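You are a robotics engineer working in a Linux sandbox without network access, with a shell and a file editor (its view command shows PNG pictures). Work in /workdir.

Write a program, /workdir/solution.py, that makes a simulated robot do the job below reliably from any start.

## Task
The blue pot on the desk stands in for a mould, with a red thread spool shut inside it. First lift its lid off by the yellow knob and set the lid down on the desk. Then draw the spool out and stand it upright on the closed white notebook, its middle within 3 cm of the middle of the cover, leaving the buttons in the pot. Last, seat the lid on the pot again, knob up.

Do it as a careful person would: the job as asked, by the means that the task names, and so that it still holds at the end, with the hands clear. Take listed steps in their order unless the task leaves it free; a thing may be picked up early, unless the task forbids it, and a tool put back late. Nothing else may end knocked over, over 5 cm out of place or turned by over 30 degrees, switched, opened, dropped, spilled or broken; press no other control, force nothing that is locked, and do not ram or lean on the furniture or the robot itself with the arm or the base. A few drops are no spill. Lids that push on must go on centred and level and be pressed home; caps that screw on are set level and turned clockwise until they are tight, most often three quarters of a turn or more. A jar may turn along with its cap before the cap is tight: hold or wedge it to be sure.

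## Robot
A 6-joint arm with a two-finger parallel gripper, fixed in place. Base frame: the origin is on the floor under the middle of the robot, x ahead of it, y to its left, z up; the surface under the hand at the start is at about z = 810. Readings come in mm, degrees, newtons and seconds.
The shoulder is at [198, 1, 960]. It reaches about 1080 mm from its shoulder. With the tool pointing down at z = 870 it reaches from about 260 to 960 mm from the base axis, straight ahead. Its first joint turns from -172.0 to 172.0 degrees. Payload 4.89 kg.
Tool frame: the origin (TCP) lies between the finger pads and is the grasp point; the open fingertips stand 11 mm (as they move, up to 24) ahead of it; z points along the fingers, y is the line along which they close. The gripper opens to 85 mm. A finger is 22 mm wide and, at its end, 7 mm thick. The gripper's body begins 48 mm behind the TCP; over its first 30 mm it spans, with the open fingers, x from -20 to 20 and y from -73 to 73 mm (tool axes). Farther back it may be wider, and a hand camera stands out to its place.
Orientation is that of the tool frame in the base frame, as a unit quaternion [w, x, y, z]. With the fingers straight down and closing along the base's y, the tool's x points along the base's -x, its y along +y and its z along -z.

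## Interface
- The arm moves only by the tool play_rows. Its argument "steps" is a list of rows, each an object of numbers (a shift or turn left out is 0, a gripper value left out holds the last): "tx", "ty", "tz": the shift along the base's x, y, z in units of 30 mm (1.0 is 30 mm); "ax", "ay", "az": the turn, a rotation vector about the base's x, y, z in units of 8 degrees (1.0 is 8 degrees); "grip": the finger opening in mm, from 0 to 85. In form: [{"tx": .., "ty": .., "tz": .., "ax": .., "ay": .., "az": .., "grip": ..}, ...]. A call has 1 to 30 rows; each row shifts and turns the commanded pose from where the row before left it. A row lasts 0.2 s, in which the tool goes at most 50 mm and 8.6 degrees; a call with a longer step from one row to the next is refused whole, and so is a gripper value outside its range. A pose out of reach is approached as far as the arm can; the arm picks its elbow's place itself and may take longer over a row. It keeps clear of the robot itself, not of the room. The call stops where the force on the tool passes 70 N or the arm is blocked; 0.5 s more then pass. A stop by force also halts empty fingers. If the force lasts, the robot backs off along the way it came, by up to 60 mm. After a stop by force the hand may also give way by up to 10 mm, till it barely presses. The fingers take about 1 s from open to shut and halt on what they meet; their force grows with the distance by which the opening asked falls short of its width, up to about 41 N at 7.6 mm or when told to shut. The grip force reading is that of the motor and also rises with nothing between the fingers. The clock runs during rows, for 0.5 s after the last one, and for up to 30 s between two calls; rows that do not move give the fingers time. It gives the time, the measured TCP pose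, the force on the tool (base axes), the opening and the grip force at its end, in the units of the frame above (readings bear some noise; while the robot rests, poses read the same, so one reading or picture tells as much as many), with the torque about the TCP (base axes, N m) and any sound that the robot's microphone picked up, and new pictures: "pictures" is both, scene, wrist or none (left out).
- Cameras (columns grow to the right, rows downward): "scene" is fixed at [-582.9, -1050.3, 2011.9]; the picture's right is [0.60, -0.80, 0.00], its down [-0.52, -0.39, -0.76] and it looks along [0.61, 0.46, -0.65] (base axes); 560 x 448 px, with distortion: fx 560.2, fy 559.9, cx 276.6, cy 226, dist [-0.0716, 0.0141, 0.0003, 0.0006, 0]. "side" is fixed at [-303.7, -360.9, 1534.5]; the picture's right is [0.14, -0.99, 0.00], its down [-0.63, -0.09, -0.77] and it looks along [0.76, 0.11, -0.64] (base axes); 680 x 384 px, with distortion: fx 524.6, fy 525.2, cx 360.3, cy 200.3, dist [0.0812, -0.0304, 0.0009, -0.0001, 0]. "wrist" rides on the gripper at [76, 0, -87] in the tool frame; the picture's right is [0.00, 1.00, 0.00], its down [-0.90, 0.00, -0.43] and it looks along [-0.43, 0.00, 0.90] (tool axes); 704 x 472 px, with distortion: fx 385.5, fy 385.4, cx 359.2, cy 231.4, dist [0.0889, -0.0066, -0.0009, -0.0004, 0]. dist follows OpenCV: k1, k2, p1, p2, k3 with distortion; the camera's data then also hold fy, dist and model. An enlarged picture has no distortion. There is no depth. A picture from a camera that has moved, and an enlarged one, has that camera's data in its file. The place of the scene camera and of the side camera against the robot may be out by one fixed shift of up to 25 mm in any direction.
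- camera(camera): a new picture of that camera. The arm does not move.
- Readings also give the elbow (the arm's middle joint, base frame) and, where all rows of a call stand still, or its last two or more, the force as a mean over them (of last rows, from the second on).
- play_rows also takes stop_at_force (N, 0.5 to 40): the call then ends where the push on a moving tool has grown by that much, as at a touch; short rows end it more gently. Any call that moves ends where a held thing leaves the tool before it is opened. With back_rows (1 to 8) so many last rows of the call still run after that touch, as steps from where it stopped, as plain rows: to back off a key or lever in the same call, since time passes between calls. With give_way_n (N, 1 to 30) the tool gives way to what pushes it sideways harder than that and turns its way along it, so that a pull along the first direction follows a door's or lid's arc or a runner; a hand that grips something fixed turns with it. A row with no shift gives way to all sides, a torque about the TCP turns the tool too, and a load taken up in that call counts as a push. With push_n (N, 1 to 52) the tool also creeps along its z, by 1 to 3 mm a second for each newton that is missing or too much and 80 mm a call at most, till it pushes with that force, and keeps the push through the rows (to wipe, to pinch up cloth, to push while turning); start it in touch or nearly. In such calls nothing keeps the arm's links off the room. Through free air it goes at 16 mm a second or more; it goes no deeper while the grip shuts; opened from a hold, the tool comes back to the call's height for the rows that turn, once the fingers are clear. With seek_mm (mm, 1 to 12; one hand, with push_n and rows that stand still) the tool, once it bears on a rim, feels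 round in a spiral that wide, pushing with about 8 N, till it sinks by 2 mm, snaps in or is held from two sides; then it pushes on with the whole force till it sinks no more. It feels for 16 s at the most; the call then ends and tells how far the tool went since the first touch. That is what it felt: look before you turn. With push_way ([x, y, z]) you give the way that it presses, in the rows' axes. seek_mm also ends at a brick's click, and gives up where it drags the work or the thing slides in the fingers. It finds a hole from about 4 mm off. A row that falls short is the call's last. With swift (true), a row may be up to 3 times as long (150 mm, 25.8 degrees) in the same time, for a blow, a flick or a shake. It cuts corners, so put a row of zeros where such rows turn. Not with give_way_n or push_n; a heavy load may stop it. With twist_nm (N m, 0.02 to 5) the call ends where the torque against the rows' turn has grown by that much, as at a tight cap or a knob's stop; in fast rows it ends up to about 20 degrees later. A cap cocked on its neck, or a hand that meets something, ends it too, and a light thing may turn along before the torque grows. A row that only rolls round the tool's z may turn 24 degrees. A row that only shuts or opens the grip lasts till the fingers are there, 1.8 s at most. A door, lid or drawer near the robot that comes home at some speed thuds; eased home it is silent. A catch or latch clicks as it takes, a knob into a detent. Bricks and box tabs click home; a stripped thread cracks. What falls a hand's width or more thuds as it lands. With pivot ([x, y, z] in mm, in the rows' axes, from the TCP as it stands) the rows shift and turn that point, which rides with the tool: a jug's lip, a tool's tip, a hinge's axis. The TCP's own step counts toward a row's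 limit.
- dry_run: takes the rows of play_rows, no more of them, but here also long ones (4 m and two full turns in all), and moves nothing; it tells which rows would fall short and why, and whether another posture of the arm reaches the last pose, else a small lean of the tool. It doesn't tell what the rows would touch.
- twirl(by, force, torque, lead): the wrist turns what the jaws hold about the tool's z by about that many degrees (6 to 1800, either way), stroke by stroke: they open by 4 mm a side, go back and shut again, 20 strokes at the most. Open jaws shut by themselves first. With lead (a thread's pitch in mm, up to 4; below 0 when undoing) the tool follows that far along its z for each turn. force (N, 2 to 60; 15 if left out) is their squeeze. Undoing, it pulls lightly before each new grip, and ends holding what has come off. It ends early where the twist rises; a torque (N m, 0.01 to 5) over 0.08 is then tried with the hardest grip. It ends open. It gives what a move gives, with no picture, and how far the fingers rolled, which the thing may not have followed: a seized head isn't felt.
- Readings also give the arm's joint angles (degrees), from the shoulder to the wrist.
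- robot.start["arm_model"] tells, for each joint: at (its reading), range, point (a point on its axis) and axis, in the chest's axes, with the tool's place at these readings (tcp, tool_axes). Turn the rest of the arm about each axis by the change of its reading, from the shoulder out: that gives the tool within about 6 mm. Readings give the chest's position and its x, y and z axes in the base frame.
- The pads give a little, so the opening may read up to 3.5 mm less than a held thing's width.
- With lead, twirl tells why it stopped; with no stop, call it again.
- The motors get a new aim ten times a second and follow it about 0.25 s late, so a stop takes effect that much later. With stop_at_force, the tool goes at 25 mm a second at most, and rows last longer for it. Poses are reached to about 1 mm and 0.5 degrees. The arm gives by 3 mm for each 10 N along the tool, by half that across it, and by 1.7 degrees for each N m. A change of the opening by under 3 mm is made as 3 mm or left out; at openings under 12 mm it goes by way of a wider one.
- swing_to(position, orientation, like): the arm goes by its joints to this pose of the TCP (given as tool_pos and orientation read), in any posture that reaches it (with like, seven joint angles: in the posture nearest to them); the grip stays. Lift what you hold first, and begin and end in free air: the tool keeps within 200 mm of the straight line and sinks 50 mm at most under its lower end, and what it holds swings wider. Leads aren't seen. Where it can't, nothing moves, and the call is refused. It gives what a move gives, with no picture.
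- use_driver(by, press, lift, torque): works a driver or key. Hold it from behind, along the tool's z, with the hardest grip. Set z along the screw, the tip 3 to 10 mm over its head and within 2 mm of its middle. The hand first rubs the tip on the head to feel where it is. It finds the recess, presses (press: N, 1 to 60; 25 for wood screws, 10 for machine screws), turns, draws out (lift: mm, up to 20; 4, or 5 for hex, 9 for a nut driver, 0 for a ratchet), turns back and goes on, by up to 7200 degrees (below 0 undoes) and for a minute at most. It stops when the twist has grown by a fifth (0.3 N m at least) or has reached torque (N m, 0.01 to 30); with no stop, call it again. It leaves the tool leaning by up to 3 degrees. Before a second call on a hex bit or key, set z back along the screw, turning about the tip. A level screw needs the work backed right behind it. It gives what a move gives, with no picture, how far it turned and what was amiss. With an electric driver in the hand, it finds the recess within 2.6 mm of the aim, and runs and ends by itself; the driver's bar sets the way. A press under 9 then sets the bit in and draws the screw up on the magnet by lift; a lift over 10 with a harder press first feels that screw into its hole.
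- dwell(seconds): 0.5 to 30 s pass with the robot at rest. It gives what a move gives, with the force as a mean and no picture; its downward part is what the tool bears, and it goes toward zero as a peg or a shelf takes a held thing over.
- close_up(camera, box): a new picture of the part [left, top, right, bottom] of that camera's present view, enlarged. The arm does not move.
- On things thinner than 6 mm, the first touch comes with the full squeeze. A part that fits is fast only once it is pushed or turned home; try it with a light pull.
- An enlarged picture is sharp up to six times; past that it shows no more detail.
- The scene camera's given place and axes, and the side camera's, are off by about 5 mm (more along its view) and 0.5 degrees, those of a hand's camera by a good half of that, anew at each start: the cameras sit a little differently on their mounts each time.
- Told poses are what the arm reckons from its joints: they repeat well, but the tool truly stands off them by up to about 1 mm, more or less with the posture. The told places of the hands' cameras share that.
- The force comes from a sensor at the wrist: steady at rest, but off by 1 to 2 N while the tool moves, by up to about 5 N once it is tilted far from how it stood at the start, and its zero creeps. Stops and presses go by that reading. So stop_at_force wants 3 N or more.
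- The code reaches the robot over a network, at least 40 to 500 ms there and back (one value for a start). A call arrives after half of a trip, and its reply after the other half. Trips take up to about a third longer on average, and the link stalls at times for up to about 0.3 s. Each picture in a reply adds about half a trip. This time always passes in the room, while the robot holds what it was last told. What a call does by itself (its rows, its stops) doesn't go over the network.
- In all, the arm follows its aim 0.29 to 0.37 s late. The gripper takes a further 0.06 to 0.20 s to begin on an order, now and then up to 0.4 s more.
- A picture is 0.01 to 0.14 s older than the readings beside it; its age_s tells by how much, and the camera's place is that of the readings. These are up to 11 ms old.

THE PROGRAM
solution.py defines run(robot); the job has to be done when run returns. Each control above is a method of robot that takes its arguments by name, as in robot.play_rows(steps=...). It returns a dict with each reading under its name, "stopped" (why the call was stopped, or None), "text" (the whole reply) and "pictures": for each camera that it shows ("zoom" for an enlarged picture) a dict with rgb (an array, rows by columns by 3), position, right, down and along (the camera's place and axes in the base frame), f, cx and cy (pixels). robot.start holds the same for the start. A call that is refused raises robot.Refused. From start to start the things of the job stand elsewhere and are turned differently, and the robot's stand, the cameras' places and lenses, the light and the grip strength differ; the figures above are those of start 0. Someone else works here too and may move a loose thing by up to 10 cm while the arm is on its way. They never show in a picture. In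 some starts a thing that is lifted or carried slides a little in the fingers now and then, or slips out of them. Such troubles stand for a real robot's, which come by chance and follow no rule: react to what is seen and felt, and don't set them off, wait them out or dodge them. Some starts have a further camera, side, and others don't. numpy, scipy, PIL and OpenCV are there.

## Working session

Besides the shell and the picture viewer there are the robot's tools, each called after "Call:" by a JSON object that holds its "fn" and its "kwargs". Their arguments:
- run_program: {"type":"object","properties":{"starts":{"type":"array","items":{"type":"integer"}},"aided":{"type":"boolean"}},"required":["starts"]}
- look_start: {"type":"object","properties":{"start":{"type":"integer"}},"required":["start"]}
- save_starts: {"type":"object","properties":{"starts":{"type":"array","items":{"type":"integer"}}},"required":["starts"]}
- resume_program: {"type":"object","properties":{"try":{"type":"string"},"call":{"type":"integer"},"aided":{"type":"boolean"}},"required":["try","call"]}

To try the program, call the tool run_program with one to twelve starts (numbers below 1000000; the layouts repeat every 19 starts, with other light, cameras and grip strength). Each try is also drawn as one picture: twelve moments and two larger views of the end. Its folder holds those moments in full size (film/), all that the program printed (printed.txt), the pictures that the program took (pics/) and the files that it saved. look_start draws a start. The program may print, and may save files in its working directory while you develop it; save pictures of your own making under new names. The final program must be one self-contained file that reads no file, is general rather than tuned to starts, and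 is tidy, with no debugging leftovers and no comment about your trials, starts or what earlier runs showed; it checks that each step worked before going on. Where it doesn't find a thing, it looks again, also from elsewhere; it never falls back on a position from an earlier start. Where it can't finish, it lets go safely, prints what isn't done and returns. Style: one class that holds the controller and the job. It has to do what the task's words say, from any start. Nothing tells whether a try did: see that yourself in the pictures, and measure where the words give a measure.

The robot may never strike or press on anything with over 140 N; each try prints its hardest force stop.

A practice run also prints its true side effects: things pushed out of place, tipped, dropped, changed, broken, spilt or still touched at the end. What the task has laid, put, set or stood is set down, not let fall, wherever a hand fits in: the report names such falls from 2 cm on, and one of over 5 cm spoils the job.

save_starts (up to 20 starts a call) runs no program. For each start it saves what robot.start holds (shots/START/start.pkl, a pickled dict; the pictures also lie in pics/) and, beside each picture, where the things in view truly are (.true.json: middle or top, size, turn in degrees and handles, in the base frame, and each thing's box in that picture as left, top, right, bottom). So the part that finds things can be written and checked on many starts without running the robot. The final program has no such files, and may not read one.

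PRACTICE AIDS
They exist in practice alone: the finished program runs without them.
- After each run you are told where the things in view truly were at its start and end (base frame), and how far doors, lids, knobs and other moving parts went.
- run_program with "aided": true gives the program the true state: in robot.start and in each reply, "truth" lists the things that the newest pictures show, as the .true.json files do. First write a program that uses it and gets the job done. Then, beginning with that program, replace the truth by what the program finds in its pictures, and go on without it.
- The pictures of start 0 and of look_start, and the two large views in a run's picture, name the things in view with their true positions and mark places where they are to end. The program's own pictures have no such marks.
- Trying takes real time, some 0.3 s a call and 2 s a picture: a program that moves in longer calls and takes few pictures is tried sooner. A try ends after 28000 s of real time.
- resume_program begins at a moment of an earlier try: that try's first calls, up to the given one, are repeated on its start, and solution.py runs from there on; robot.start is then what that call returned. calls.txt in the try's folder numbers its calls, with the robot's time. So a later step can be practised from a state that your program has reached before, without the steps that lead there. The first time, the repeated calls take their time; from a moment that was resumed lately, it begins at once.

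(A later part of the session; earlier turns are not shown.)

Call:
{"fn": "run_program", "kwargs": {"starts": [19,20,21,22,23,24,25,26,27,28,29,30], "aided": true}}

```text
start 19: the program ran to its end; ended at 149 s after 71 calls; force stops 0; side effects: none; picture: runs/012_start19/film.png
truly, at the start (base frame, mm): pot lid middle [444.0, -390.0, 960.0], turned -135.0 degrees; wall desk top top [619.0, -124.0, 810.0], turned -135.0 degrees; notebook middle [538.0, -283.0, 819.0], turned -129.0 degrees; pot middle [444.0, -390.0, 875.0], turned -135.0 degrees; swab box lid middle [455.0, -80.0, 837.0], turned -147.0 degrees; remote power key middle [338.0, -211.0, 829.0], slid to -0.0 (shut 0.0, open 2.0); remote plus key middle [325.0, -230.0, 829.0], slid to -0.0 (shut 0.0, open 2.0); swab box middle [455.0, -80.0, 822.0], turned -147.0 degrees; remote minus key middle [314.0, -212.0, 829.0], slid to -0.0 (shut 0.0, open 2.0); lip balm middle [546.0, -144.0, 817.0], turned -147.0 degrees; notebook cover middle [537.0, -285.0, 828.0], turned to -0.0 degrees (shut 0.0, open 170.0); remote control middle [331.0, -215.0, 819.0], turned -60.0 degrees; crumpled tissue middle [284.0, -432.0, 957.0], turned -125.0 degrees; crumpled tissue middle [307.0, -457.0, 904.0], turned -131.0 degrees; crumpled tissue middle [314.0, -499.0, 945.0], turned -161.0 degrees; desk bin middle [296.0, -463.0, 882.0], turned -127.0 degrees
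truly, at the end (base frame, mm): pot lid middle [446.0, -389.0, 960.0], turned -135.0 degrees; wall desk top top [619.0, -124.0, 810.0], turned -135.0 degrees; thread spool middle [519.0, -293.0, 850.0], turned -138.0 degrees; notebook middle [538.0, -283.0, 819.0], turned -129.0 degrees; pot middle [445.0, -390.0, 875.0], turned -135.0 degrees; crumpled tissue middle [284.0, -432.0, 957.0], turned -125.0 degrees; notebook cover middle [537.0, -285.0, 828.0], turned to -0.0 degrees (shut 0.0, open 170.0); crumpled tissue middle [307.0, -457.0, 904.0], turned -131.0 degrees; crumpled tissue middle [314.0, -499.0, 945.0], turned -161.0 degrees; remote plus key middle [325.0, -230.0, 829.0], slid to -0.0 (shut 0.0, open 2.0); remote power key middle [338.0, -211.0, 829.0], slid to -0.0 (shut 0.0, open 2.0); remote control middle [331.0, -215.0, 819.0], turned -60.0 degrees; remote minus key middle [314.0, -212.0, 829.0], slid to -0.0 (shut 0.0, open 2.0); desk bin middle [296.0, -463.0, 882.0], turned -127.0 degrees; lip balm middle [546.0, -144.0, 817.0], turned -147.0 degrees; swab box lid middle [455.0, -80.0, 837.0], turned -147.0 degrees
truly, parts that move: remote power key slides from 0 (shut) to 2 (open) mm: -0 at the start, -0 to -0 on the way, -0 at the end; remote plus key slides from 0 (shut) to 2 (open) mm: -0 at the start, -0 to -0 on the way, -0 at the end; remote minus key slides from 0 (shut) to 2 (open) mm: -0 at the start, -0 to -0 on the way, -0 at the end; notebook cover turns from 0 (shut) to 170 (open) degrees: -0 at the start, -0 to -0 on the way, -0 at the end; right desk drawer slides from 0 (shut) to 290 (open) mm: 0 at the start, 0 to 0 on the way, 0 at the end; light switch turns from -5 (shut) to 5 (open) degrees: 5 at the start, 5 to 5 on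 the way, 5 at the end; left desk drawer slides from 0 (shut) to 290 (open) mm: 0 at the start, 0 to 0 on the way, 0 at the end
Done: the spool stands on the notebook and the lid is seated.

start 20: the program ran to its end; ended at 465 s after 166 calls; force stops 0; side effects: button white tipped; blue pot was pushed out of place; blue pot is still touched; picture: runs/012_start20/film.png
truly, at the start (base frame, mm): pot lid middle [409.0, -426.0, 960.0], turned -135.0 degrees; wall desk top top [583.0, -159.0, 810.0], turned -135.0 degrees; notebook middle [360.0, -315.0, 819.0], turned -67.0 degrees; pot middle [409.0, -426.0, 875.0], turned -135.0 degrees; swab box lid middle [419.0, -115.0, 837.0], turned -147.0 degrees; lip balm middle [511.0, -180.0, 817.0], turned -147.0 degrees; swab box middle [419.0, -115.0, 822.0], turned -147.0 degrees; mid-length used cotton swab middle [631.0, 19.0, 812.0], turned -19.0 degrees; short used cotton swab middle [610.0, 76.0, 812.0], turned -116.0 degrees; water bottle middle [470.0, -407.0, 1491.0], turned -75.0 degrees; notebook cover middle [361.0, -317.0, 828.0], turned to -0.0 degrees (shut 0.0, open 170.0); short used cotton swab middle [703.0, 62.0, 812.0], turned -107.0 degrees; remote power key middle [303.0, -246.0, 829.0], slid to -0.0 (shut 0.0, open 2.0); phone charger middle [799.0, -15.0, 825.0], turned -141.0 degrees; remote control middle [296.0, -250.0, 819.0], turned -60.0 degrees; remote plus key middle [290.0, -266.0, 829.0], slid to -0.0 (shut 0.0, open 2.0)
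truly, at the end (base frame, mm): pot lid middle [581.0, -310.0, 835.0], turned -135.0 degrees; wall desk top top [583.0, -159.0, 810.0], turned -135.0 degrees; thread spool middle [246.0, -656.0, 1002.0], turned -54.0 degrees; notebook middle [360.0, -315.0, 819.0], turned -67.0 degrees; pot middle [242.0, -654.0, 1042.0], turned -45.0 degrees; spare button middle [229.0, -677.0, 982.0], turned 16.0 degrees; spare button middle [260.0, -636.0, 982.0], turned -24.0 degrees; crumpled tissue middle [267.0, -539.0, 946.0], turned -174.0 degrees; crumpled tissue middle [234.0, -475.0, 951.0], turned -117.0 degrees; crumpled tissue middle [273.0, -493.0, 905.0], turned -135.0 degrees; desk bin middle [261.0, -499.0, 882.0], turned -128.0 degrees; crumpled tissue middle [262.0, -498.0, 847.0], turned -136.0 degrees; notebook cover middle [361.0, -317.0, 828.0], turned to -0.0 degrees (shut 0.0, open 170.0); remote plus key middle [290.0, -266.0, 829.0], slid to -0.0 (shut 0.0, open 2.0)
truly, parts that move: notebook cover turns from 0 (shut) to 170 (open) degrees: -0 at the start, -0 to -0 on the way, -0 at the end; remote power key slides from 0 (shut) to 2 (open) mm: -0 at the start, -0 to -0 on the way, -0 at the end; remote plus key slides from 0 (shut) to 2 (open) mm: -0 at the start, -0 to -0 on the way, -0 at the end; remote minus key slides from 0 (shut) to 2 (open) mm: -0 at the start, -0 to -0 on the way, -0 at the end; right desk drawer slides from 0 (shut) to 290 (open) mm: 0 at the start, 0 to 0 on the way, 0 at the end; left desk drawer slides from 0 (shut) to 290 (open) mm: 0 at the start, 0 to 0 on the way, 0 at the end
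stand spool: a move ended early (stopped in row 5: the held thing left the tool; the commanded pose is now the measured one)
stand spool: nothing was felt under the load
stand spool: nothing was felt under the load
stand spool: the fingers did not close on the spool
stand spool: the pot did not come to rest
stand spool: the open pot was not found
stand spool: the pot did not come to rest
stand spool: the pot did not come to rest
Not done: standing the spool on the notebook, seating the lid

start 21: the program ran to its end; ended at 146 s after 73 calls; force stops 0; side effects: none; picture: runs/012_start21/film.png
truly, at the start (base frame, mm): pot lid middle [515.0, -390.0, 960.0], turned -135.0 degrees; wall desk top top [689.0, -124.0, 810.0], turned -135.0 degrees; notebook middle [467.0, -279.0, 819.0], turned -67.0 degrees; pot middle [515.0, -390.0, 875.0], turned -135.0 degrees; crumpled tissue middle [354.0, -432.0, 957.0], turned -125.0 degrees; crumpled tissue middle [385.0, -499.0, 945.0], turned -161.0 degrees; crumpled tissue middle [378.0, -457.0, 904.0], turned -131.0 degrees; desk bin middle [367.0, -463.0, 882.0], turned -127.0 degrees; remote plus key middle [396.0, -230.0, 829.0], slid to -0.0 (shut 0.0, open 2.0); remote minus key middle [385.0, -212.0, 829.0], slid to -0.0 (shut 0.0, open 2.0); remote power key middle [409.0, -211.0, 829.0], slid to -0.0 (shut 0.0, open 2.0); remote control middle [402.0, -215.0, 819.0], turned -60.0 degrees; notebook cover middle [468.0, -282.0, 828.0], turned to -0.0 degrees (shut 0.0, open 170.0); crumpled tissue middle [367.0, -461.0, 847.0], turned -135.0 degrees; swab box lid middle [525.0, -80.0, 837.0], turned -147.0 degrees
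truly, at the end (base frame, mm): pot lid middle [515.0, -390.0, 960.0], turned -135.0 degrees; wall desk top top [689.0, -124.0, 810.0], turned -135.0 degrees; thread spool middle [466.0, -280.0, 850.0], turned -168.0 degrees; notebook middle [467.0, -279.0, 819.0], turned -67.0 degrees; pot middle [515.0, -390.0, 875.0], turned -135.0 degrees; crumpled tissue middle [354.0, -432.0, 957.0], turned -125.0 degrees; crumpled tissue middle [378.0, -457.0, 904.0], turned -131.0 degrees; crumpled tissue middle [385.0, -499.0, 945.0], turned -161.0 degrees; remote plus key middle [396.0, -230.0, 829.0], slid to -0.0 (shut 0.0, open 2.0); notebook cover middle [468.0, -282.0, 828.0], turned to -0.0 degrees (shut 0.0, open 170.0); remote minus key middle [385.0, -212.0, 829.0], slid to -0.0 (shut 0.0, open 2.0); remote power key middle [409.0, -211.0, 829.0], slid to -0.0 (shut 0.0, open 2.0); desk bin middle [367.0, -463.0, 882.0], turned -127.0 degrees; remote control middle [402.0, -215.0, 819.0], turned -60.0 degrees; swab box lid middle [525.0, -80.0, 837.0], turned -147.0 degrees; right desk drawer middle [431.0, -266.0, 707.0], slid to 0.0 (shut 0.0, open 290.0)
truly, parts that move: remote plus key slides from 0 (shut) to 2 (open) mm: -0 at the start, -0 to -0 on the way, -0 at the end; remote minus key slides from 0 (shut) to 2 (open) mm: -0 at the start, -0 to -0 on the way, -0 at the end; remote power key slides from 0 (shut) to 2 (open) mm: -0 at the start, -0 to -0 on the way, -0 at the end; notebook cover turns from 0 (shut) to 170 (open) degrees: -0 at the start, -0 to -0 on the way, -0 at the end; right desk drawer slides from 0 (shut) to 290 (open) mm: 0 at the start, 0 to 0 on the way, 0 at the end; light switch turns from -5 (shut) to 5 (open) degrees: 5 at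 the start, 5 to 5 on the way, 5 at the end; left desk drawer slides from 0 (shut) to 290 (open) mm: 0 at the start, 0 to 0 on the way, 0 at the end
Done: the spool stands on the notebook and the lid is seated.

start 22: the program ran to its end; ended at 147 s after 71 calls; force stops 0; side effects: none; picture: runs/012_start22/film.png
truly, at the start (base frame, mm): pot lid middle [444.0, -390.0, 960.0], turned -135.0 degrees; wall desk top top [619.0, -124.0, 810.0], turned -135.0 degrees; notebook middle [396.0, -279.0, 819.0], turned -67.0 degrees; pot middle [444.0, -390.0, 875.0], turned -135.0 degrees; crumpled tissue middle [284.0, -432.0, 957.0], turned -125.0 degrees; crumpled tissue middle [314.0, -499.0, 945.0], turned -161.0 degrees; crumpled tissue middle [307.0, -457.0, 904.0], turned -131.0 degrees; desk bin middle [296.0, -463.0, 882.0], turned -127.0 degrees; crumpled tissue middle [297.0, -461.0, 847.0], turned -135.0 degrees
truly, at the end (base frame, mm): pot lid middle [445.0, -390.0, 960.0], turned -135.0 degrees; wall desk top top [619.0, -124.0, 810.0], turned -135.0 degrees; thread spool middle [398.0, -280.0, 850.0], turned -167.0 degrees; notebook middle [396.0, -279.0, 819.0], turned -67.0 degrees; pot middle [444.0, -390.0, 875.0], turned -135.0 degrees; crumpled tissue middle [284.0, -432.0, 957.0], turned -125.0 degrees; crumpled tissue middle [307.0, -457.0, 904.0], turned -131.0 degrees; crumpled tissue middle [314.0, -499.0, 945.0], turned -161.0 degrees; notebook cover middle [397.0, -282.0, 828.0], turned to -0.0 degrees (shut 0.0, open 170.0); remote plus key middle [325.0, -230.0, 829.0], slid to -0.0 (shut 0.0, open 2.0); remote power key middle [338.0, -211.0, 829.0], slid to -0.0 (shut 0.0, open 2.0); remote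 minus key middle [314.0, -212.0, 829.0], slid to -0.0 (shut 0.0, open 2.0); desk bin middle [296.0, -463.0, 882.0], turned -127.0 degrees; remote control middle [331.0, -215.0, 819.0], turned -60.0 degrees; crumpled tissue middle [297.0, -461.0, 847.0], turned -135.0 degrees; swab box lid middle [455.0, -80.0, 837.0], turned -147.0 degrees
truly, parts that move: notebook cover turns from 0 (shut) to 170 (open) degrees: -0 at the start, -0 to -0 on the way, -0 at the end; remote plus key slides from 0 (shut) to 2 (open) mm: -0 at the start, -0 to -0 on the way, -0 at the end; remote power key slides from 0 (shut) to 2 (open) mm: -0 at the start, -0 to -0 on the way, -0 at the end; remote minus key slides from 0 (shut) to 2 (open) mm: -0 at the start, -0 to -0 on the way, -0 at the end; right desk drawer slides from 0 (shut) to 290 (open) mm: 0 at the start, 0 to 0 on the way, 0 at the end; left desk drawer slides from 0 (shut) to 290 (open) mm: 0 at the start, 0 to 0 on the way, 0 at the end
Done: the spool stands on the notebook and the lid is seated.

start 23: the program ran to its end; ended at 152 s after 72 calls; force stops 0; side effects: none; picture: runs/012_start23/film.png
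truly, at the start (base frame, mm): pot lid middle [409.0, -426.0, 960.0], turned -135.0 degrees; wall desk top top [583.0, -159.0, 810.0], turned -135.0 degrees; notebook middle [360.0, -315.0, 819.0], turned -67.0 degrees; pot middle [409.0, -426.0, 875.0], turned -135.0 degrees; swab box lid middle [419.0, -115.0, 837.0], turned -147.0 degrees; lip balm middle [511.0, -180.0, 817.0], turned -147.0 degrees; swab box middle [419.0, -115.0, 822.0], turned -147.0 degrees; notebook cover middle [361.0, -317.0, 828.0], turned to -0.0 degrees (shut 0.0, open 170.0); remote power key middle [303.0, -246.0, 829.0], slid to -0.0 (shut 0.0, open 2.0); remote plus key middle [290.0, -266.0, 829.0], slid to -0.0 (shut 0.0, open 2.0); remote minus key middle [279.0, -248.0, 829.0], slid to -0.0 (shut 0.0, open 2.0); remote control middle [296.0, -250.0, 819.0], turned -60.0 degrees; crumpled tissue middle [248.0, -468.0, 957.0], turned -125.0 degrees; crumpled tissue middle [272.0, -492.0, 904.0], turned -131.0 degrees; crumpled tissue middle [279.0, -535.0, 945.0], turned -161.0 degrees; water bottle middle [470.0, -407.0, 1491.0], turned -75.0 degrees
truly, at the end (base frame, mm): pot lid middle [411.0, -425.0, 960.0], turned -135.0 degrees; wall desk top top [583.0, -159.0, 810.0], turned -135.0 degrees; thread spool middle [363.0, -315.0, 850.0], turned 177.0 degrees; notebook middle [360.0, -315.0, 819.0], turned -67.0 degrees; pot middle [409.0, -425.0, 875.0], turned -135.0 degrees; crumpled tissue middle [248.0, -468.0, 957.0], turned -125.0 degrees; crumpled tissue middle [272.0, -492.0, 904.0], turned -131.0 degrees; crumpled tissue middle [279.0, -535.0, 945.0], turned -161.0 degrees; notebook cover middle [361.0, -317.0, 828.0], turned to -0.0 degrees (shut 0.0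, open 170.0); remote plus key middle [290.0, -266.0, 829.0], slid to -0.0 (shut 0.0, open 2.0); remote power key middle [303.0, -246.0, 829.0], slid to -0.0 (shut 0.0, open 2.0); remote minus key middle [279.0, -248.0, 829.0], slid to -0.0 (shut 0.0, open 2.0); desk bin middle [261.0, -498.0, 882.0], turned -127.0 degrees; remote control middle [296.0, -250.0, 819.0], turned -60.0 degrees; crumpled tissue middle [261.0, -497.0, 847.0], turned -135.0 degrees; swab box lid middle [419.0, -115.0, 837.0], turned -147.0 degrees
truly, parts that move: notebook cover turns from 0 (shut) to 170 (open) degrees: -0 at the start, -0 to -0 on the way, -0 at the end; remote power key slides from 0 (shut) to 2 (open) mm: -0 at the start, -0 to -0 on the way, -0 at the end; remote plus key slides from 0 (shut) to 2 (open) mm: -0 at the start, -0 to -0 on the way, -0 at the end; remote minus key slides from 0 (shut) to 2 (open) mm: -0 at the start, -0 to -0 on the way, -0 at the end
Done: the spool stands on the notebook and the lid is seated.

start 24: the program ran to its end; ended at 368 s after 110 calls; force stops 1, the hardest at 85 N; side effects: thread red tipped; blue pot was pushed out of place; blue pot is still touched; thread red was dropped, not set down; picture: runs/012_start24/film.png
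truly, at the start (base frame, mm): pot lid middle [515.0, -390.0, 960.0], turned -135.0 degrees; wall desk top top [689.0, -124.0, 810.0], turned -135.0 degrees; notebook middle [467.0, -279.0, 819.0], turned -67.0 degrees; pot middle [515.0, -390.0, 875.0], turned -135.0 degrees; crumpled tissue middle [354.0, -432.0, 957.0], turned -125.0 degrees; remote plus key middle [396.0, -230.0, 829.0], slid to -0.0 (shut 0.0, open 2.0); remote power key middle [409.0, -211.0, 829.0], slid to -0.0 (shut 0.0, open 2.0); remote minus key middle [385.0, -212.0, 829.0], slid to -0.0 (shut 0.0, open 2.0); crumpled tissue middle [385.0, -499.0, 945.0], turned -161.0 degrees; crumpled tissue middle [378.0, -457.0, 904.0], turned -131.0 degrees; notebook cover middle [468.0, -282.0, 828.0], turned to -0.0 degrees (shut 0.0, open 170.0); remote control middle [402.0, -215.0, 819.0], turned -60.0 degrees; desk bin middle [367.0, -463.0, 882.0], turned -127.0 degrees; water bottle middle [576.0, -372.0, 1491.0], turned -75.0 degrees; swab box lid middle [525.0, -80.0, 837.0], turned -147.0 degrees; crumpled tissue middle [367.0, -461.0, 847.0], turned -135.0 degrees
truly, at the end (base frame, mm): pot lid middle [687.0, -275.0, 835.0], turned -139.0 degrees; wall desk top top [689.0, -124.0, 810.0], turned -135.0 degrees; thread spool middle [391.0, -311.0, 972.0], turned -30.0 degrees; notebook middle [467.0, -279.0, 819.0], turned -67.0 degrees; pot middle [408.0, -305.0, 1021.0], turned -134.0 degrees; spare button middle [429.0, -331.0, 964.0], turned -115.0 degrees; spare button middle [428.0, -293.0, 962.0], turned -95.0 degrees; spare button middle [376.0, -308.0, 959.0], turned -148.0 degrees; spare button middle [383.0, -286.0, 958.0], turned -72.0 degrees; crumpled tissue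 middle [354.0, -432.0, 957.0], turned -125.0 degrees; crumpled tissue middle [378.0, -457.0, 904.0], turned -131.0 degrees; crumpled tissue middle [385.0, -499.0, 945.0], turned -161.0 degrees; notebook cover middle [468.0, -282.0, 828.0], turned to -0.0 degrees (shut 0.0, open 170.0); remote power key middle [409.0, -211.0, 829.0], slid to -0.0 (shut 0.0, open 2.0); remote minus key middle [385.0, -212.0, 829.0], slid to -0.0 (shut 0.0, open 2.0); desk bin middle [367.0, -463.0, 882.0], turned -127.0 degrees
truly, parts that move: remote plus key slides from 0 (shut) to 2 (open) mm: -0 at the start, -0 to -0 on the way, -0 at the end; remote power key slides from 0 (shut) to 2 (open) mm: -0 at the start, -0 to -0 on the way, -0 at the end; remote minus key slides from 0 (shut) to 2 (open) mm: -0 at the start, -0 to -0 on the way, -0 at the end; notebook cover turns from 0 (shut) to 170 (open) degrees: -0 at the start, -0 to -0 on the way, -0 at the end; right desk drawer slides from 0 (shut) to 290 (open) mm: 0 at the start, 0 to 0 on the way, 0 at the end; light switch turns from -5 (shut) to 5 (open) degrees: 5 at the start, 5 to 5 on the way, 5 at the end; left desk drawer slides from 0 (shut) to 290 (open) mm: 0 at the start, 0 to 0 on the way, 0 at the end
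stand spool: a move ended early (stopped in row 7: the held thing left the tool; the commanded pose is now the measured one)
stand spool: a move ended early (stopped in row 10: the force on the tool passed its limit at 85 N (the readings are from after the stop); the commanded pose is now the measured one)
stand spool: the fingers met something beside the spool
stand spool: the notebook is gone
stand spool: the notebook is gone
stand spool: the notebook is gone
stand spool: the notebook is gone
stand spool: the notebook is gone
Not done: standing the spool on the notebook, seating the lid

start 25: the program ran to its end; ended at 159 s after 73 calls; force stops 0; side effects: none; picture: runs/012_start25/film.png
truly, at the start (base frame, mm): pot lid middle [444.0, -390.0, 960.0], turned -135.0 degrees; wall desk top top [619.0, -124.0, 810.0], turned -135.0 degrees; notebook middle [396.0, -279.0, 819.0], turned -67.0 degrees; pot middle [444.0, -390.0, 875.0], turned -135.0 degrees; notebook cover middle [397.0, -282.0, 828.0], turned to -0.0 degrees (shut 0.0, open 170.0); swab box lid middle [455.0, -80.0, 837.0], turned -147.0 degrees; crumpled tissue middle [284.0, -432.0, 957.0], turned -125.0 degrees; remote power key middle [338.0, -211.0, 829.0], slid to -0.0 (shut 0.0, open 2.0); remote plus key middle [325.0, -230.0, 829.0], slid to -0.0 (shut 0.0, open 2.0); lip balm middle [546.0, -144.0, 817.0], turned -147.0 degrees; remote minus key middle [314.0, -212.0, 829.0], slid to -0.0 (shut 0.0, open 2.0); remote control middle [331.0, -215.0, 819.0], turned -60.0 degrees; swab box middle [455.0, -80.0, 822.0], turned -147.0 degrees; crumpled tissue middle [307.0, -457.0, 904.0], turned -131.0 degrees; crumpled tissue middle [314.0, -499.0, 945.0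], turned -161.0 degrees; desk bin middle [296.0, -463.0, 882.0], turned -127.0 degrees
truly, at the end (base frame, mm): pot lid middle [445.0, -390.0, 960.0], turned -135.0 degrees; wall desk top top [619.0, -124.0, 810.0], turned -135.0 degrees; thread spool middle [396.0, -280.0, 850.0], turned -168.0 degrees; notebook middle [396.0, -279.0, 819.0], turned -67.0 degrees; pot middle [444.0, -390.0, 875.0], turned -135.0 degrees; crumpled tissue middle [284.0, -432.0, 957.0], turned -125.0 degrees; crumpled tissue middle [307.0, -457.0, 904.0], turned -131.0 degrees; crumpled tissue middle [314.0, -499.0, 945.0], turned -161.0 degrees; remote plus key middle [325.0, -230.0, 829.0], slid to -0.0 (shut 0.0, open 2.0); notebook cover middle [397.0, -282.0, 828.0], turned to -0.0 degrees (shut 0.0, open 170.0); remote minus key middle [314.0, -212.0, 829.0], slid to -0.0 (shut 0.0, open 2.0); remote power key middle [338.0, -211.0, 829.0], slid to -0.0 (shut 0.0, open 2.0); remote control middle [331.0, -215.0, 819.0], turned -60.0 degrees; desk bin middle [296.0, -463.0, 882.0], turned -127.0 degrees; crumpled tissue middle [297.0, -461.0, 847.0], turned -135.0 degrees; swab box lid middle [455.0, -80.0, 837.0], turned -147.0 degrees
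truly, parts that move: notebook cover turns from 0 (shut) to 170 (open) degrees: -0 at the start, -0 to -0 on the way, -0 at the end; remote power key slides from 0 (shut) to 2 (open) mm: -0 at the start, -0 to -0 on the way, -0 at the end; remote plus key slides from 0 (shut) to 2 (open) mm: -0 at the start, -0 to -0 on the way, -0 at the end; remote minus key slides from 0 (shut) to 2 (open) mm: -0 at the start, -0 to -0 on the way, -0 at the end; right desk drawer slides from 0 (shut) to 290 (open) mm: 0 at the start, 0 to 0 on the way, 0 at the end; light switch turns from -5 (shut) to 5 (open) degrees: 5 at the start, 5 to 5 on the way, 5 at the end; left desk drawer slides from 0 (shut) to 290 (open) mm: 0 at the start, 0 to 0 on the way, 0 at the end
Done: the spool stands on the notebook and the lid is seated.

start 26: the program ran to its end; ended at 399 s after 139 calls; force stops 0; side effects: thread red tipped; thread red was dropped, not set down; picture: runs/012_start26/film.png
truly, at the start (base frame, mm): pot lid middle [409.0, -426.0, 960.0], turned -135.0 degrees; wall desk top top [583.0, -159.0, 810.0], turned -135.0 degrees; notebook middle [360.0, -315.0, 819.0], turned -67.0 degrees; pot middle [409.0, -426.0, 875.0], turned -135.0 degrees; crumpled tissue middle [248.0, -468.0, 957.0], turned -125.0 degrees; crumpled tissue middle [279.0, -535.0, 945.0], turned -161.0 degrees; crumpled tissue middle [272.0, -493.0, 904.0], turned -131.0 degrees; desk bin middle [261.0, -499.0, 882.0], turned -127.0 degrees; crumpled tissue middle [261.0, -497.0, 847.0], turned -135.0 degrees; notebook cover middle [361.0, -317.0, 828.0], turned to -0.0 degrees (shut 0.0, open 170.0); remote plus key middle [290.0, -266.0, 829.0], slid to -0.0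 (shut 0.0, open 2.0); remote minus key middle [279.0, -248.0, 829.0], slid to -0.0 (shut 0.0, open 2.0); remote power key middle [302.0, -246.0, 829.0], slid to -0.0 (shut 0.0, open 2.0)
truly, at the end (base frame, mm): pot lid middle [581.0, -309.0, 835.0], turned -135.0 degrees; wall desk top top [583.0, -159.0, 810.0], turned -135.0 degrees; thread spool middle [405.0, -442.0, 828.0], turned 152.0 degrees; notebook middle [360.0, -315.0, 819.0], turned -67.0 degrees; pot middle [410.0, -424.0, 875.0], turned -135.0 degrees; crumpled tissue middle [248.0, -468.0, 957.0], turned -125.0 degrees; crumpled tissue middle [279.0, -535.0, 945.0], turned -161.0 degrees; crumpled tissue middle [272.0, -493.0, 904.0], turned -131.0 degrees; desk bin middle [261.0, -499.0, 882.0], turned -127.0 degrees; spare button middle [428.0, -442.0, 816.0], turned -115.0 degrees; spare button middle [425.0, -406.0, 816.0], turned -95.0 degrees; notebook cover middle [361.0, -317.0, 828.0], turned to -0.0 degrees (shut 0.0, open 170.0); remote plus key middle [290.0, -266.0, 829.0], slid to -0.0 (shut 0.0, open 2.0); remote power key middle [302.0, -246.0, 829.0], slid to -0.0 (shut 0.0, open 2.0); remote minus key middle [279.0, -248.0, 829.0], slid to -0.0 (shut 0.0, open 2.0); remote control middle [296.0, -250.0, 819.0], turned -60.0 degrees
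truly, parts that move: notebook cover turns from 0 (shut) to 170 (open) degrees: -0 at the start, -0 to -0 on the way, -0 at the end; remote plus key slides from 0 (shut) to 2 (open) mm: -0 at the start, -0 to -0 on the way, -0 at the end; remote minus key slides from 0 (shut) to 2 (open) mm: -0 at the start, -0 to -0 on the way, -0 at the end; remote power key slides from 0 (shut) to 2 (open) mm: -0 at the start, -0 to -0 on the way, -0 at the end; right desk drawer slides from 0 (shut) to 290 (open) mm: 0 at the start, 0 to 0 on the way, 0 at the end; light switch turns from -5 (shut) to 5 (open) degrees: 5 at the start, 5 to 5 on the way, 5 at the end; left desk drawer slides from 0 (shut) to 290 (open) mm: 0 at the start, 0 to 0 on the way, 0 at the end
stand spool: a move ended early (stopped in row 6: the held thing left the tool; the commanded pose is now the measured one)
stand spool: the views of the spool did not agree
stand spool: the views of the spool did not agree
stand spool: the views of the spool did not agree
stand spool: the views of the spool did not agree
stand spool: the views of the spool did not agree
stand spool: the views of the spool did not agree
stand spool: the views of the spool did not agree
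Not done: standing the spool on the notebook, seating the lid

start 27: the program ran to its end; ended at 149 s after 76 calls; force stops 0; side effects: none; picture: runs/012_start27/film.png
truly, at the start (base frame, mm): pot lid middle [515.0, -390.0, 960.0], turned -135.0 degrees; wall desk top top [689.0, -124.0, 810.0], turned -135.0 degrees; notebook middle [467.0, -279.0, 819.0], turned -67.0 degrees; pot middle [515.0, -390.0, 875.0], turned -135.0 degrees; crumpled tissue middle [354.0, -432.0, 957.0], turned -125.0 degrees; water bottle middle [576.0, -372.0, 1491.0], turned -75.0 degrees; notebook cover middle [468.0, -282.0, 828.0], turned to -0.0 degrees (shut 0.0, open 170.0); crumpled tissue middle [385.0, -499.0, 945.0], turned -161.0 degrees; remote power key middle [409.0, -211.0, 829.0], slid to -0.0 (shut 0.0, open 2.0); remote plus key middle [396.0, -230.0, 829.0], slid to -0.0 (shut 0.0, open 2.0); crumpled tissue middle [378.0, -457.0, 904.0], turned -131.0 degrees; remote minus key middle [385.0, -212.0, 829.0], slid to -0.0 (shut 0.0, open 2.0); remote control middle [402.0, -215.0, 819.0], turned -60.0 degrees; swab box lid middle [525.0, -80.0, 837.0], turned -147.0 degrees; lip balm middle [617.0, -144.0, 817.0], turned -147.0 degrees; desk bin middle [367.0, -463.0, 882.0], turned -127.0 degrees
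truly, at the end (base frame, mm): pot lid middle [515.0, -389.0, 960.0], turned -140.0 degrees; wall desk top top [689.0, -124.0, 810.0], turned -135.0 degrees; thread spool middle [443.0, -298.0, 850.0], turned -139.0 degrees; notebook middle [443.0, -299.0, 819.0], turned -67.0 degrees; pot middle [515.0, -390.0, 875.0], turned -135.0 degrees; crumpled tissue middle [354.0, -432.0, 957.0], turned -125.0 degrees; crumpled tissue middle [378.0, -457.0, 904.0], turned -131.0 degrees; crumpled tissue middle [385.0, -499.0, 945.0], turned -161.0 degrees; desk bin middle [367.0, -463.0, 882.0], turned -127.0 degrees; notebook cover middle [444.0, -301.0, 828.0], turned to -0.0 degrees (shut 0.0, open 170.0); remote plus key middle [396.0, -230.0, 829.0], slid to -0.0 (shut 0.0, open 2.0); remote minus key middle [385.0, -212.0, 829.0], slid to -0.0 (shut 0.0, open 2.0); remote power key middle [409.0, -211.0, 829.0], slid to -0.0 (shut 0.0, open 2.0); crumpled tissue middle [367.0, -461.0, 847.0], turned -135.0 degrees; remote control middle [402.0, -215.0, 819.0], turned -60.0 degrees; right desk drawer middle [431.0, -266.0, 707.0], slid to 0.0 (shut 0.0, open 290.0)
truly, parts that move: notebook cover turns from 0 (shut) to 170 (open) degrees: -0 at the start, -0 to -0 on the way, -0 at the end; remote power key slides from 0 (shut) to 2 (open) mm: -0 at the start, -0 to -0 on the way, -0 at the end; remote plus key slides from 0 (shut) to 2 (open) mm: -0 at the start, -0 to -0 on the way, -0 at the end; remote minus key slides from 0 (shut) to 2 (open) mm: -0 at the start, -0 to -0 on the way, -0 at the end; right desk drawer slides from 0 (shut) to 290 (open) mm: 0 at the start, 0 to 0 on the way, 0 at the end; left desk drawer slides from 0 (shut) to 290 (open) mm: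 0 at the start, 0 to 0 on the way, 0 at the end
Done: the spool stands on the notebook and the lid is seated.

start 28: the program ran to its end; ended at 166 s after 71 calls; force stops 0; side effects: none; picture: runs/012_start28/film.png
truly, at the start (base frame, mm): pot lid middle [444.0, -390.0, 960.0], turned -135.0 degrees; wall desk top top [619.0, -124.0, 810.0], turned -135.0 degrees; notebook middle [396.0, -279.0, 819.0], turned -67.0 degrees; pot middle [444.0, -390.0, 875.0], turned -135.0 degrees; crumpled tissue middle [284.0, -432.0, 957.0], turned -125.0 degrees; crumpled tissue middle [314.0, -499.0, 945.0], turned -161.0 degrees; crumpled tissue middle [307.0, -457.0, 904.0], turned -131.0 degrees; desk bin middle [296.0, -463.0, 882.0], turned -127.0 degrees; crumpled tissue middle [297.0, -461.0, 847.0], turned -135.0 degrees; notebook cover middle [397.0, -282.0, 828.0], turned to -0.0 degrees (shut 0.0, open 170.0); remote plus key middle [325.0, -230.0, 829.0], slid to -0.0 (shut 0.0, open 2.0); remote minus key middle [314.0, -212.0, 829.0], slid to -0.0 (shut 0.0, open 2.0); remote power key middle [338.0, -211.0, 829.0], slid to -0.0 (shut 0.0, open 2.0); remote control middle [331.0, -215.0, 819.0], turned -60.0 degrees
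truly, at the end (base frame, mm): pot lid middle [443.0, -389.0, 960.0], turned -135.0 degrees; wall desk top top [619.0, -124.0, 810.0], turned -135.0 degrees; thread spool middle [394.0, -281.0, 850.0], turned 167.0 degrees; notebook middle [396.0, -279.0, 819.0], turned -67.0 degrees; pot middle [444.0, -389.0, 875.0], turned -135.0 degrees; crumpled tissue middle [284.0, -432.0, 957.0], turned -125.0 degrees; crumpled tissue middle [307.0, -457.0, 904.0], turned -131.0 degrees; crumpled tissue middle [314.0, -499.0, 945.0], turned -161.0 degrees; remote plus key middle [325.0, -230.0, 829.0], slid to -0.0 (shut 0.0, open 2.0); notebook cover middle [397.0, -282.0, 828.0], turned to -0.0 degrees (shut 0.0, open 170.0); remote minus key middle [314.0, -212.0, 829.0], slid to -0.0 (shut 0.0, open 2.0); remote power key middle [338.0, -211.0, 829.0], slid to -0.0 (shut 0.0, open 2.0); desk bin middle [296.0, -463.0, 882.0], turned -127.0 degrees; remote control middle [331.0, -215.0, 819.0], turned -60.0 degrees; swab box lid middle [455.0, -80.0, 837.0], turned -147.0 degrees; right desk drawer middle [360.0, -266.0, 707.0], slid to 0.0 (shut 0.0, open 290.0)
truly, parts that move: notebook cover turns from 0 (shut) to 170 (open) degrees: -0 at the start, -0 to -0 on the way, -0 at the end; remote plus key slides from 0 (shut) to 2 (open) mm: -0 at the start, -0 to -0 on the way, -0 at the end; remote minus key slides from 0 (shut) to 2 (open) mm: -0 at the start, -0 to -0 on the way, -0 at the end; remote power key slides from 0 (shut) to 2 (open) mm: -0 at the start, -0 to -0 on the way, -0 at the end; right desk drawer slides from 0 (shut) to 290 (open) mm: 0 at the start, 0 to 0 on the way, 0 at the end; light switch turns from -5 (shut) to 5 (open) degrees: 5 at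 the start, 5 to 5 on the way, 5 at the end; left desk drawer slides from 0 (shut) to 290 (open) mm: 0 at the start, 0 to 0 on the way, 0 at the end
Done: the spool stands on the notebook and the lid is seated.

start 29: the program ran to its end; ended at 162 s after 72 calls; force stops 0; side effects: none; picture: runs/012_start29/film.png
truly, at the start (base frame, mm): pot lid middle [409.0, -426.0, 960.0], turned -135.0 degrees; wall desk top top [583.0, -159.0, 810.0], turned -135.0 degrees; notebook middle [360.0, -315.0, 819.0], turned -67.0 degrees; pot middle [409.0, -426.0, 875.0], turned -135.0 degrees; swab box lid middle [419.0, -115.0, 837.0], turned -147.0 degrees; crumpled tissue middle [248.0, -468.0, 957.0], turned -125.0 degrees; notebook cover middle [361.0, -317.0, 828.0], turned to -0.0 degrees (shut 0.0, open 170.0); remote power key middle [303.0, -246.0, 829.0], slid to -0.0 (shut 0.0, open 2.0); water bottle middle [470.0, -407.0, 1491.0], turned -75.0 degrees; remote plus key middle [290.0, -266.0, 829.0], slid to -0.0 (shut 0.0, open 2.0); remote minus key middle [279.0, -248.0, 829.0], slid to -0.0 (shut 0.0, open 2.0); remote control middle [296.0, -250.0, 819.0], turned -60.0 degrees; lip balm middle [511.0, -180.0, 817.0], turned -147.0 degrees; swab box middle [419.0, -115.0, 822.0], turned -147.0 degrees; crumpled tissue middle [272.0, -492.0, 904.0], turned -131.0 degrees; crumpled tissue middle [279.0, -535.0, 945.0], turned -161.0 degrees
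truly, at the end (base frame, mm): pot lid middle [409.0, -426.0, 960.0], turned -134.0 degrees; wall desk top top [583.0, -159.0, 810.0], turned -135.0 degrees; thread spool middle [329.0, -337.0, 850.0], turned -122.0 degrees; notebook middle [328.0, -336.0, 819.0], turned -68.0 degrees; pot middle [409.0, -425.0, 875.0], turned -135.0 degrees; crumpled tissue middle [248.0, -468.0, 957.0], turned -125.0 degrees; crumpled tissue middle [272.0, -492.0, 904.0], turned -131.0 degrees; crumpled tissue middle [279.0, -535.0, 945.0], turned -161.0 degrees; desk bin middle [261.0, -498.0, 882.0], turned -127.0 degrees; notebook cover middle [329.0, -338.0, 828.0], turned to -0.0 degrees (shut 0.0, open 170.0); remote plus key middle [290.0, -266.0, 829.0], slid to -0.0 (shut 0.0, open 2.0); remote minus key middle [279.0, -248.0, 829.0], slid to -0.0 (shut 0.0, open 2.0); crumpled tissue middle [261.0, -497.0, 847.0], turned -135.0 degrees; remote power key middle [303.0, -246.0, 829.0], slid to -0.0 (shut 0.0, open 2.0); remote control middle [296.0, -250.0, 819.0], turned -60.0 degrees; right desk drawer middle [325.0, -302.0, 707.0], slid to 0.0 (shut 0.0, open 290.0)
truly, parts that move: notebook cover turns from 0 (shut) to 170 (open) degrees: -0 at the start, -0 to -0 on the way, -0 at the end; remote power key slides from 0 (shut) to 2 (open) mm: -0 at the start, -0 to -0 on the way, -0 at the end; remote plus key slides from 0 (shut) to 2 (open) mm: -0 at the start, -0 to -0 on the way, -0 at the end; remote minus key slides from 0 (shut) to 2 (open) mm: -0 at the start, -0 to -0 on the way, -0 at the end; right desk drawer slides from 0 (shut) to 290 (open) mm: 0 at the start, 0 to 0 on the way, 0 at the end; left desk drawer slides from 0 (shut) to 290 (open) mm: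 0 at the start, 0 to 0 on the way, 0 at the end
Done: the spool stands on the notebook and the lid is seated.

start 30: the program ran to its end; ended at 164 s after 72 calls; force stops 0; side effects: none; picture: runs/012_start30/film.png
truly, at the start (base frame, mm): pot lid middle [515.0, -390.0, 960.0], turned -135.0 degrees; wall desk top top [689.0, -124.0, 810.0], turned -135.0 degrees; notebook middle [467.0, -279.0, 819.0], turned -67.0 degrees; pot middle [515.0, -390.0, 875.0], turned -135.0 degrees; swab box lid middle [525.0, -80.0, 837.0], turned -147.0 degrees; swab box middle [525.0, -80.0, 822.0], turned -147.0 degrees; lip balm middle [617.0, -144.0, 817.0], turned -147.0 degrees; light switch middle [996.0, -122.0, 1193.0], turned to 5.0 degrees (shut -5.0, open 5.0); mid-length used cotton swab middle [738.0, 55.0, 812.0], turned -19.0 degrees; remote power key middle [409.0, -211.0, 829.0], slid to -0.0 (shut 0.0, open 2.0); water bottle middle [576.0, -372.0, 1491.0], turned -75.0 degrees; notebook cover middle [468.0, -282.0, 828.0], turned to -0.0 degrees (shut 0.0, open 170.0); short used cotton swab middle [716.0, 112.0, 812.0], turned -116.0 degrees; remote minus key middle [385.0, -212.0, 829.0], slid to -0.0 (shut 0.0, open 2.0); remote plus key middle [396.0, -230.0, 829.0], slid to -0.0 (shut 0.0, open 2.0); remote control middle [402.0, -215.0, 819.0], turned -60.0 degrees
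truly, at the end (base frame, mm): pot lid middle [516.0, -390.0, 960.0], turned -135.0 degrees; wall desk top top [689.0, -124.0, 810.0], turned -135.0 degrees; thread spool middle [467.0, -280.0, 850.0], turned 152.0 degrees; notebook middle [467.0, -279.0, 819.0], turned -67.0 degrees; pot middle [516.0, -390.0, 875.0], turned -135.0 degrees; crumpled tissue middle [354.0, -432.0, 957.0], turned -125.0 degrees; crumpled tissue middle [378.0, -457.0, 904.0], turned -131.0 degrees; crumpled tissue middle [385.0, -499.0, 945.0], turned -161.0 degrees; remote plus key middle [396.0, -230.0, 829.0], slid to -0.0 (shut 0.0, open 2.0); notebook cover middle [468.0, -282.0, 828.0], turned to -0.0 degrees (shut 0.0, open 170.0); remote minus key middle [385.0, -212.0, 829.0], slid to -0.0 (shut 0.0, open 2.0); remote power key middle [409.0, -211.0, 829.0], slid to -0.0 (shut 0.0, open 2.0); desk bin middle [367.0, -463.0, 882.0], turned -127.0 degrees; remote control middle [402.0, -215.0, 819.0], turned -60.0 degrees; crumpled tissue middle [367.0, -461.0, 847.0], turned -135.0 degrees; swab box lid middle [525.0, -80.0, 837.0], turned -147.0 degrees
truly, parts that move: light switch turns from -5 (shut) to 5 (open) degrees: 5 at the start, 5 to 5 on the way, 5 at the end; remote power key slides from 0 (shut) to 2 (open) mm: -0 at the start, -0 to -0 on the way, -0 at the end; notebook cover turns from 0 (shut) to 170 (open) degrees: -0 at the start, -0 to -0 on the way, -0 at the end; remote minus key slides from 0 (shut) to 2 (open) mm: -0 at the start, -0 to -0 on the way, -0 at the end; remote plus key slides from 0 (shut) to 2 (open) mm: -0 at the start, -0 to -0 on the way, -0 at the end; right desk drawer slides from 0 (shut) to 290 (open) mm: 0 at the start, 0 to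 0 on the way, 0 at the end; left desk drawer slides from 0 (shut) to 290 (open) mm: 0 at the start, 0 to 0 on the way, 0 at the end
Done: the spool stands on the notebook and the lid is seated.
```

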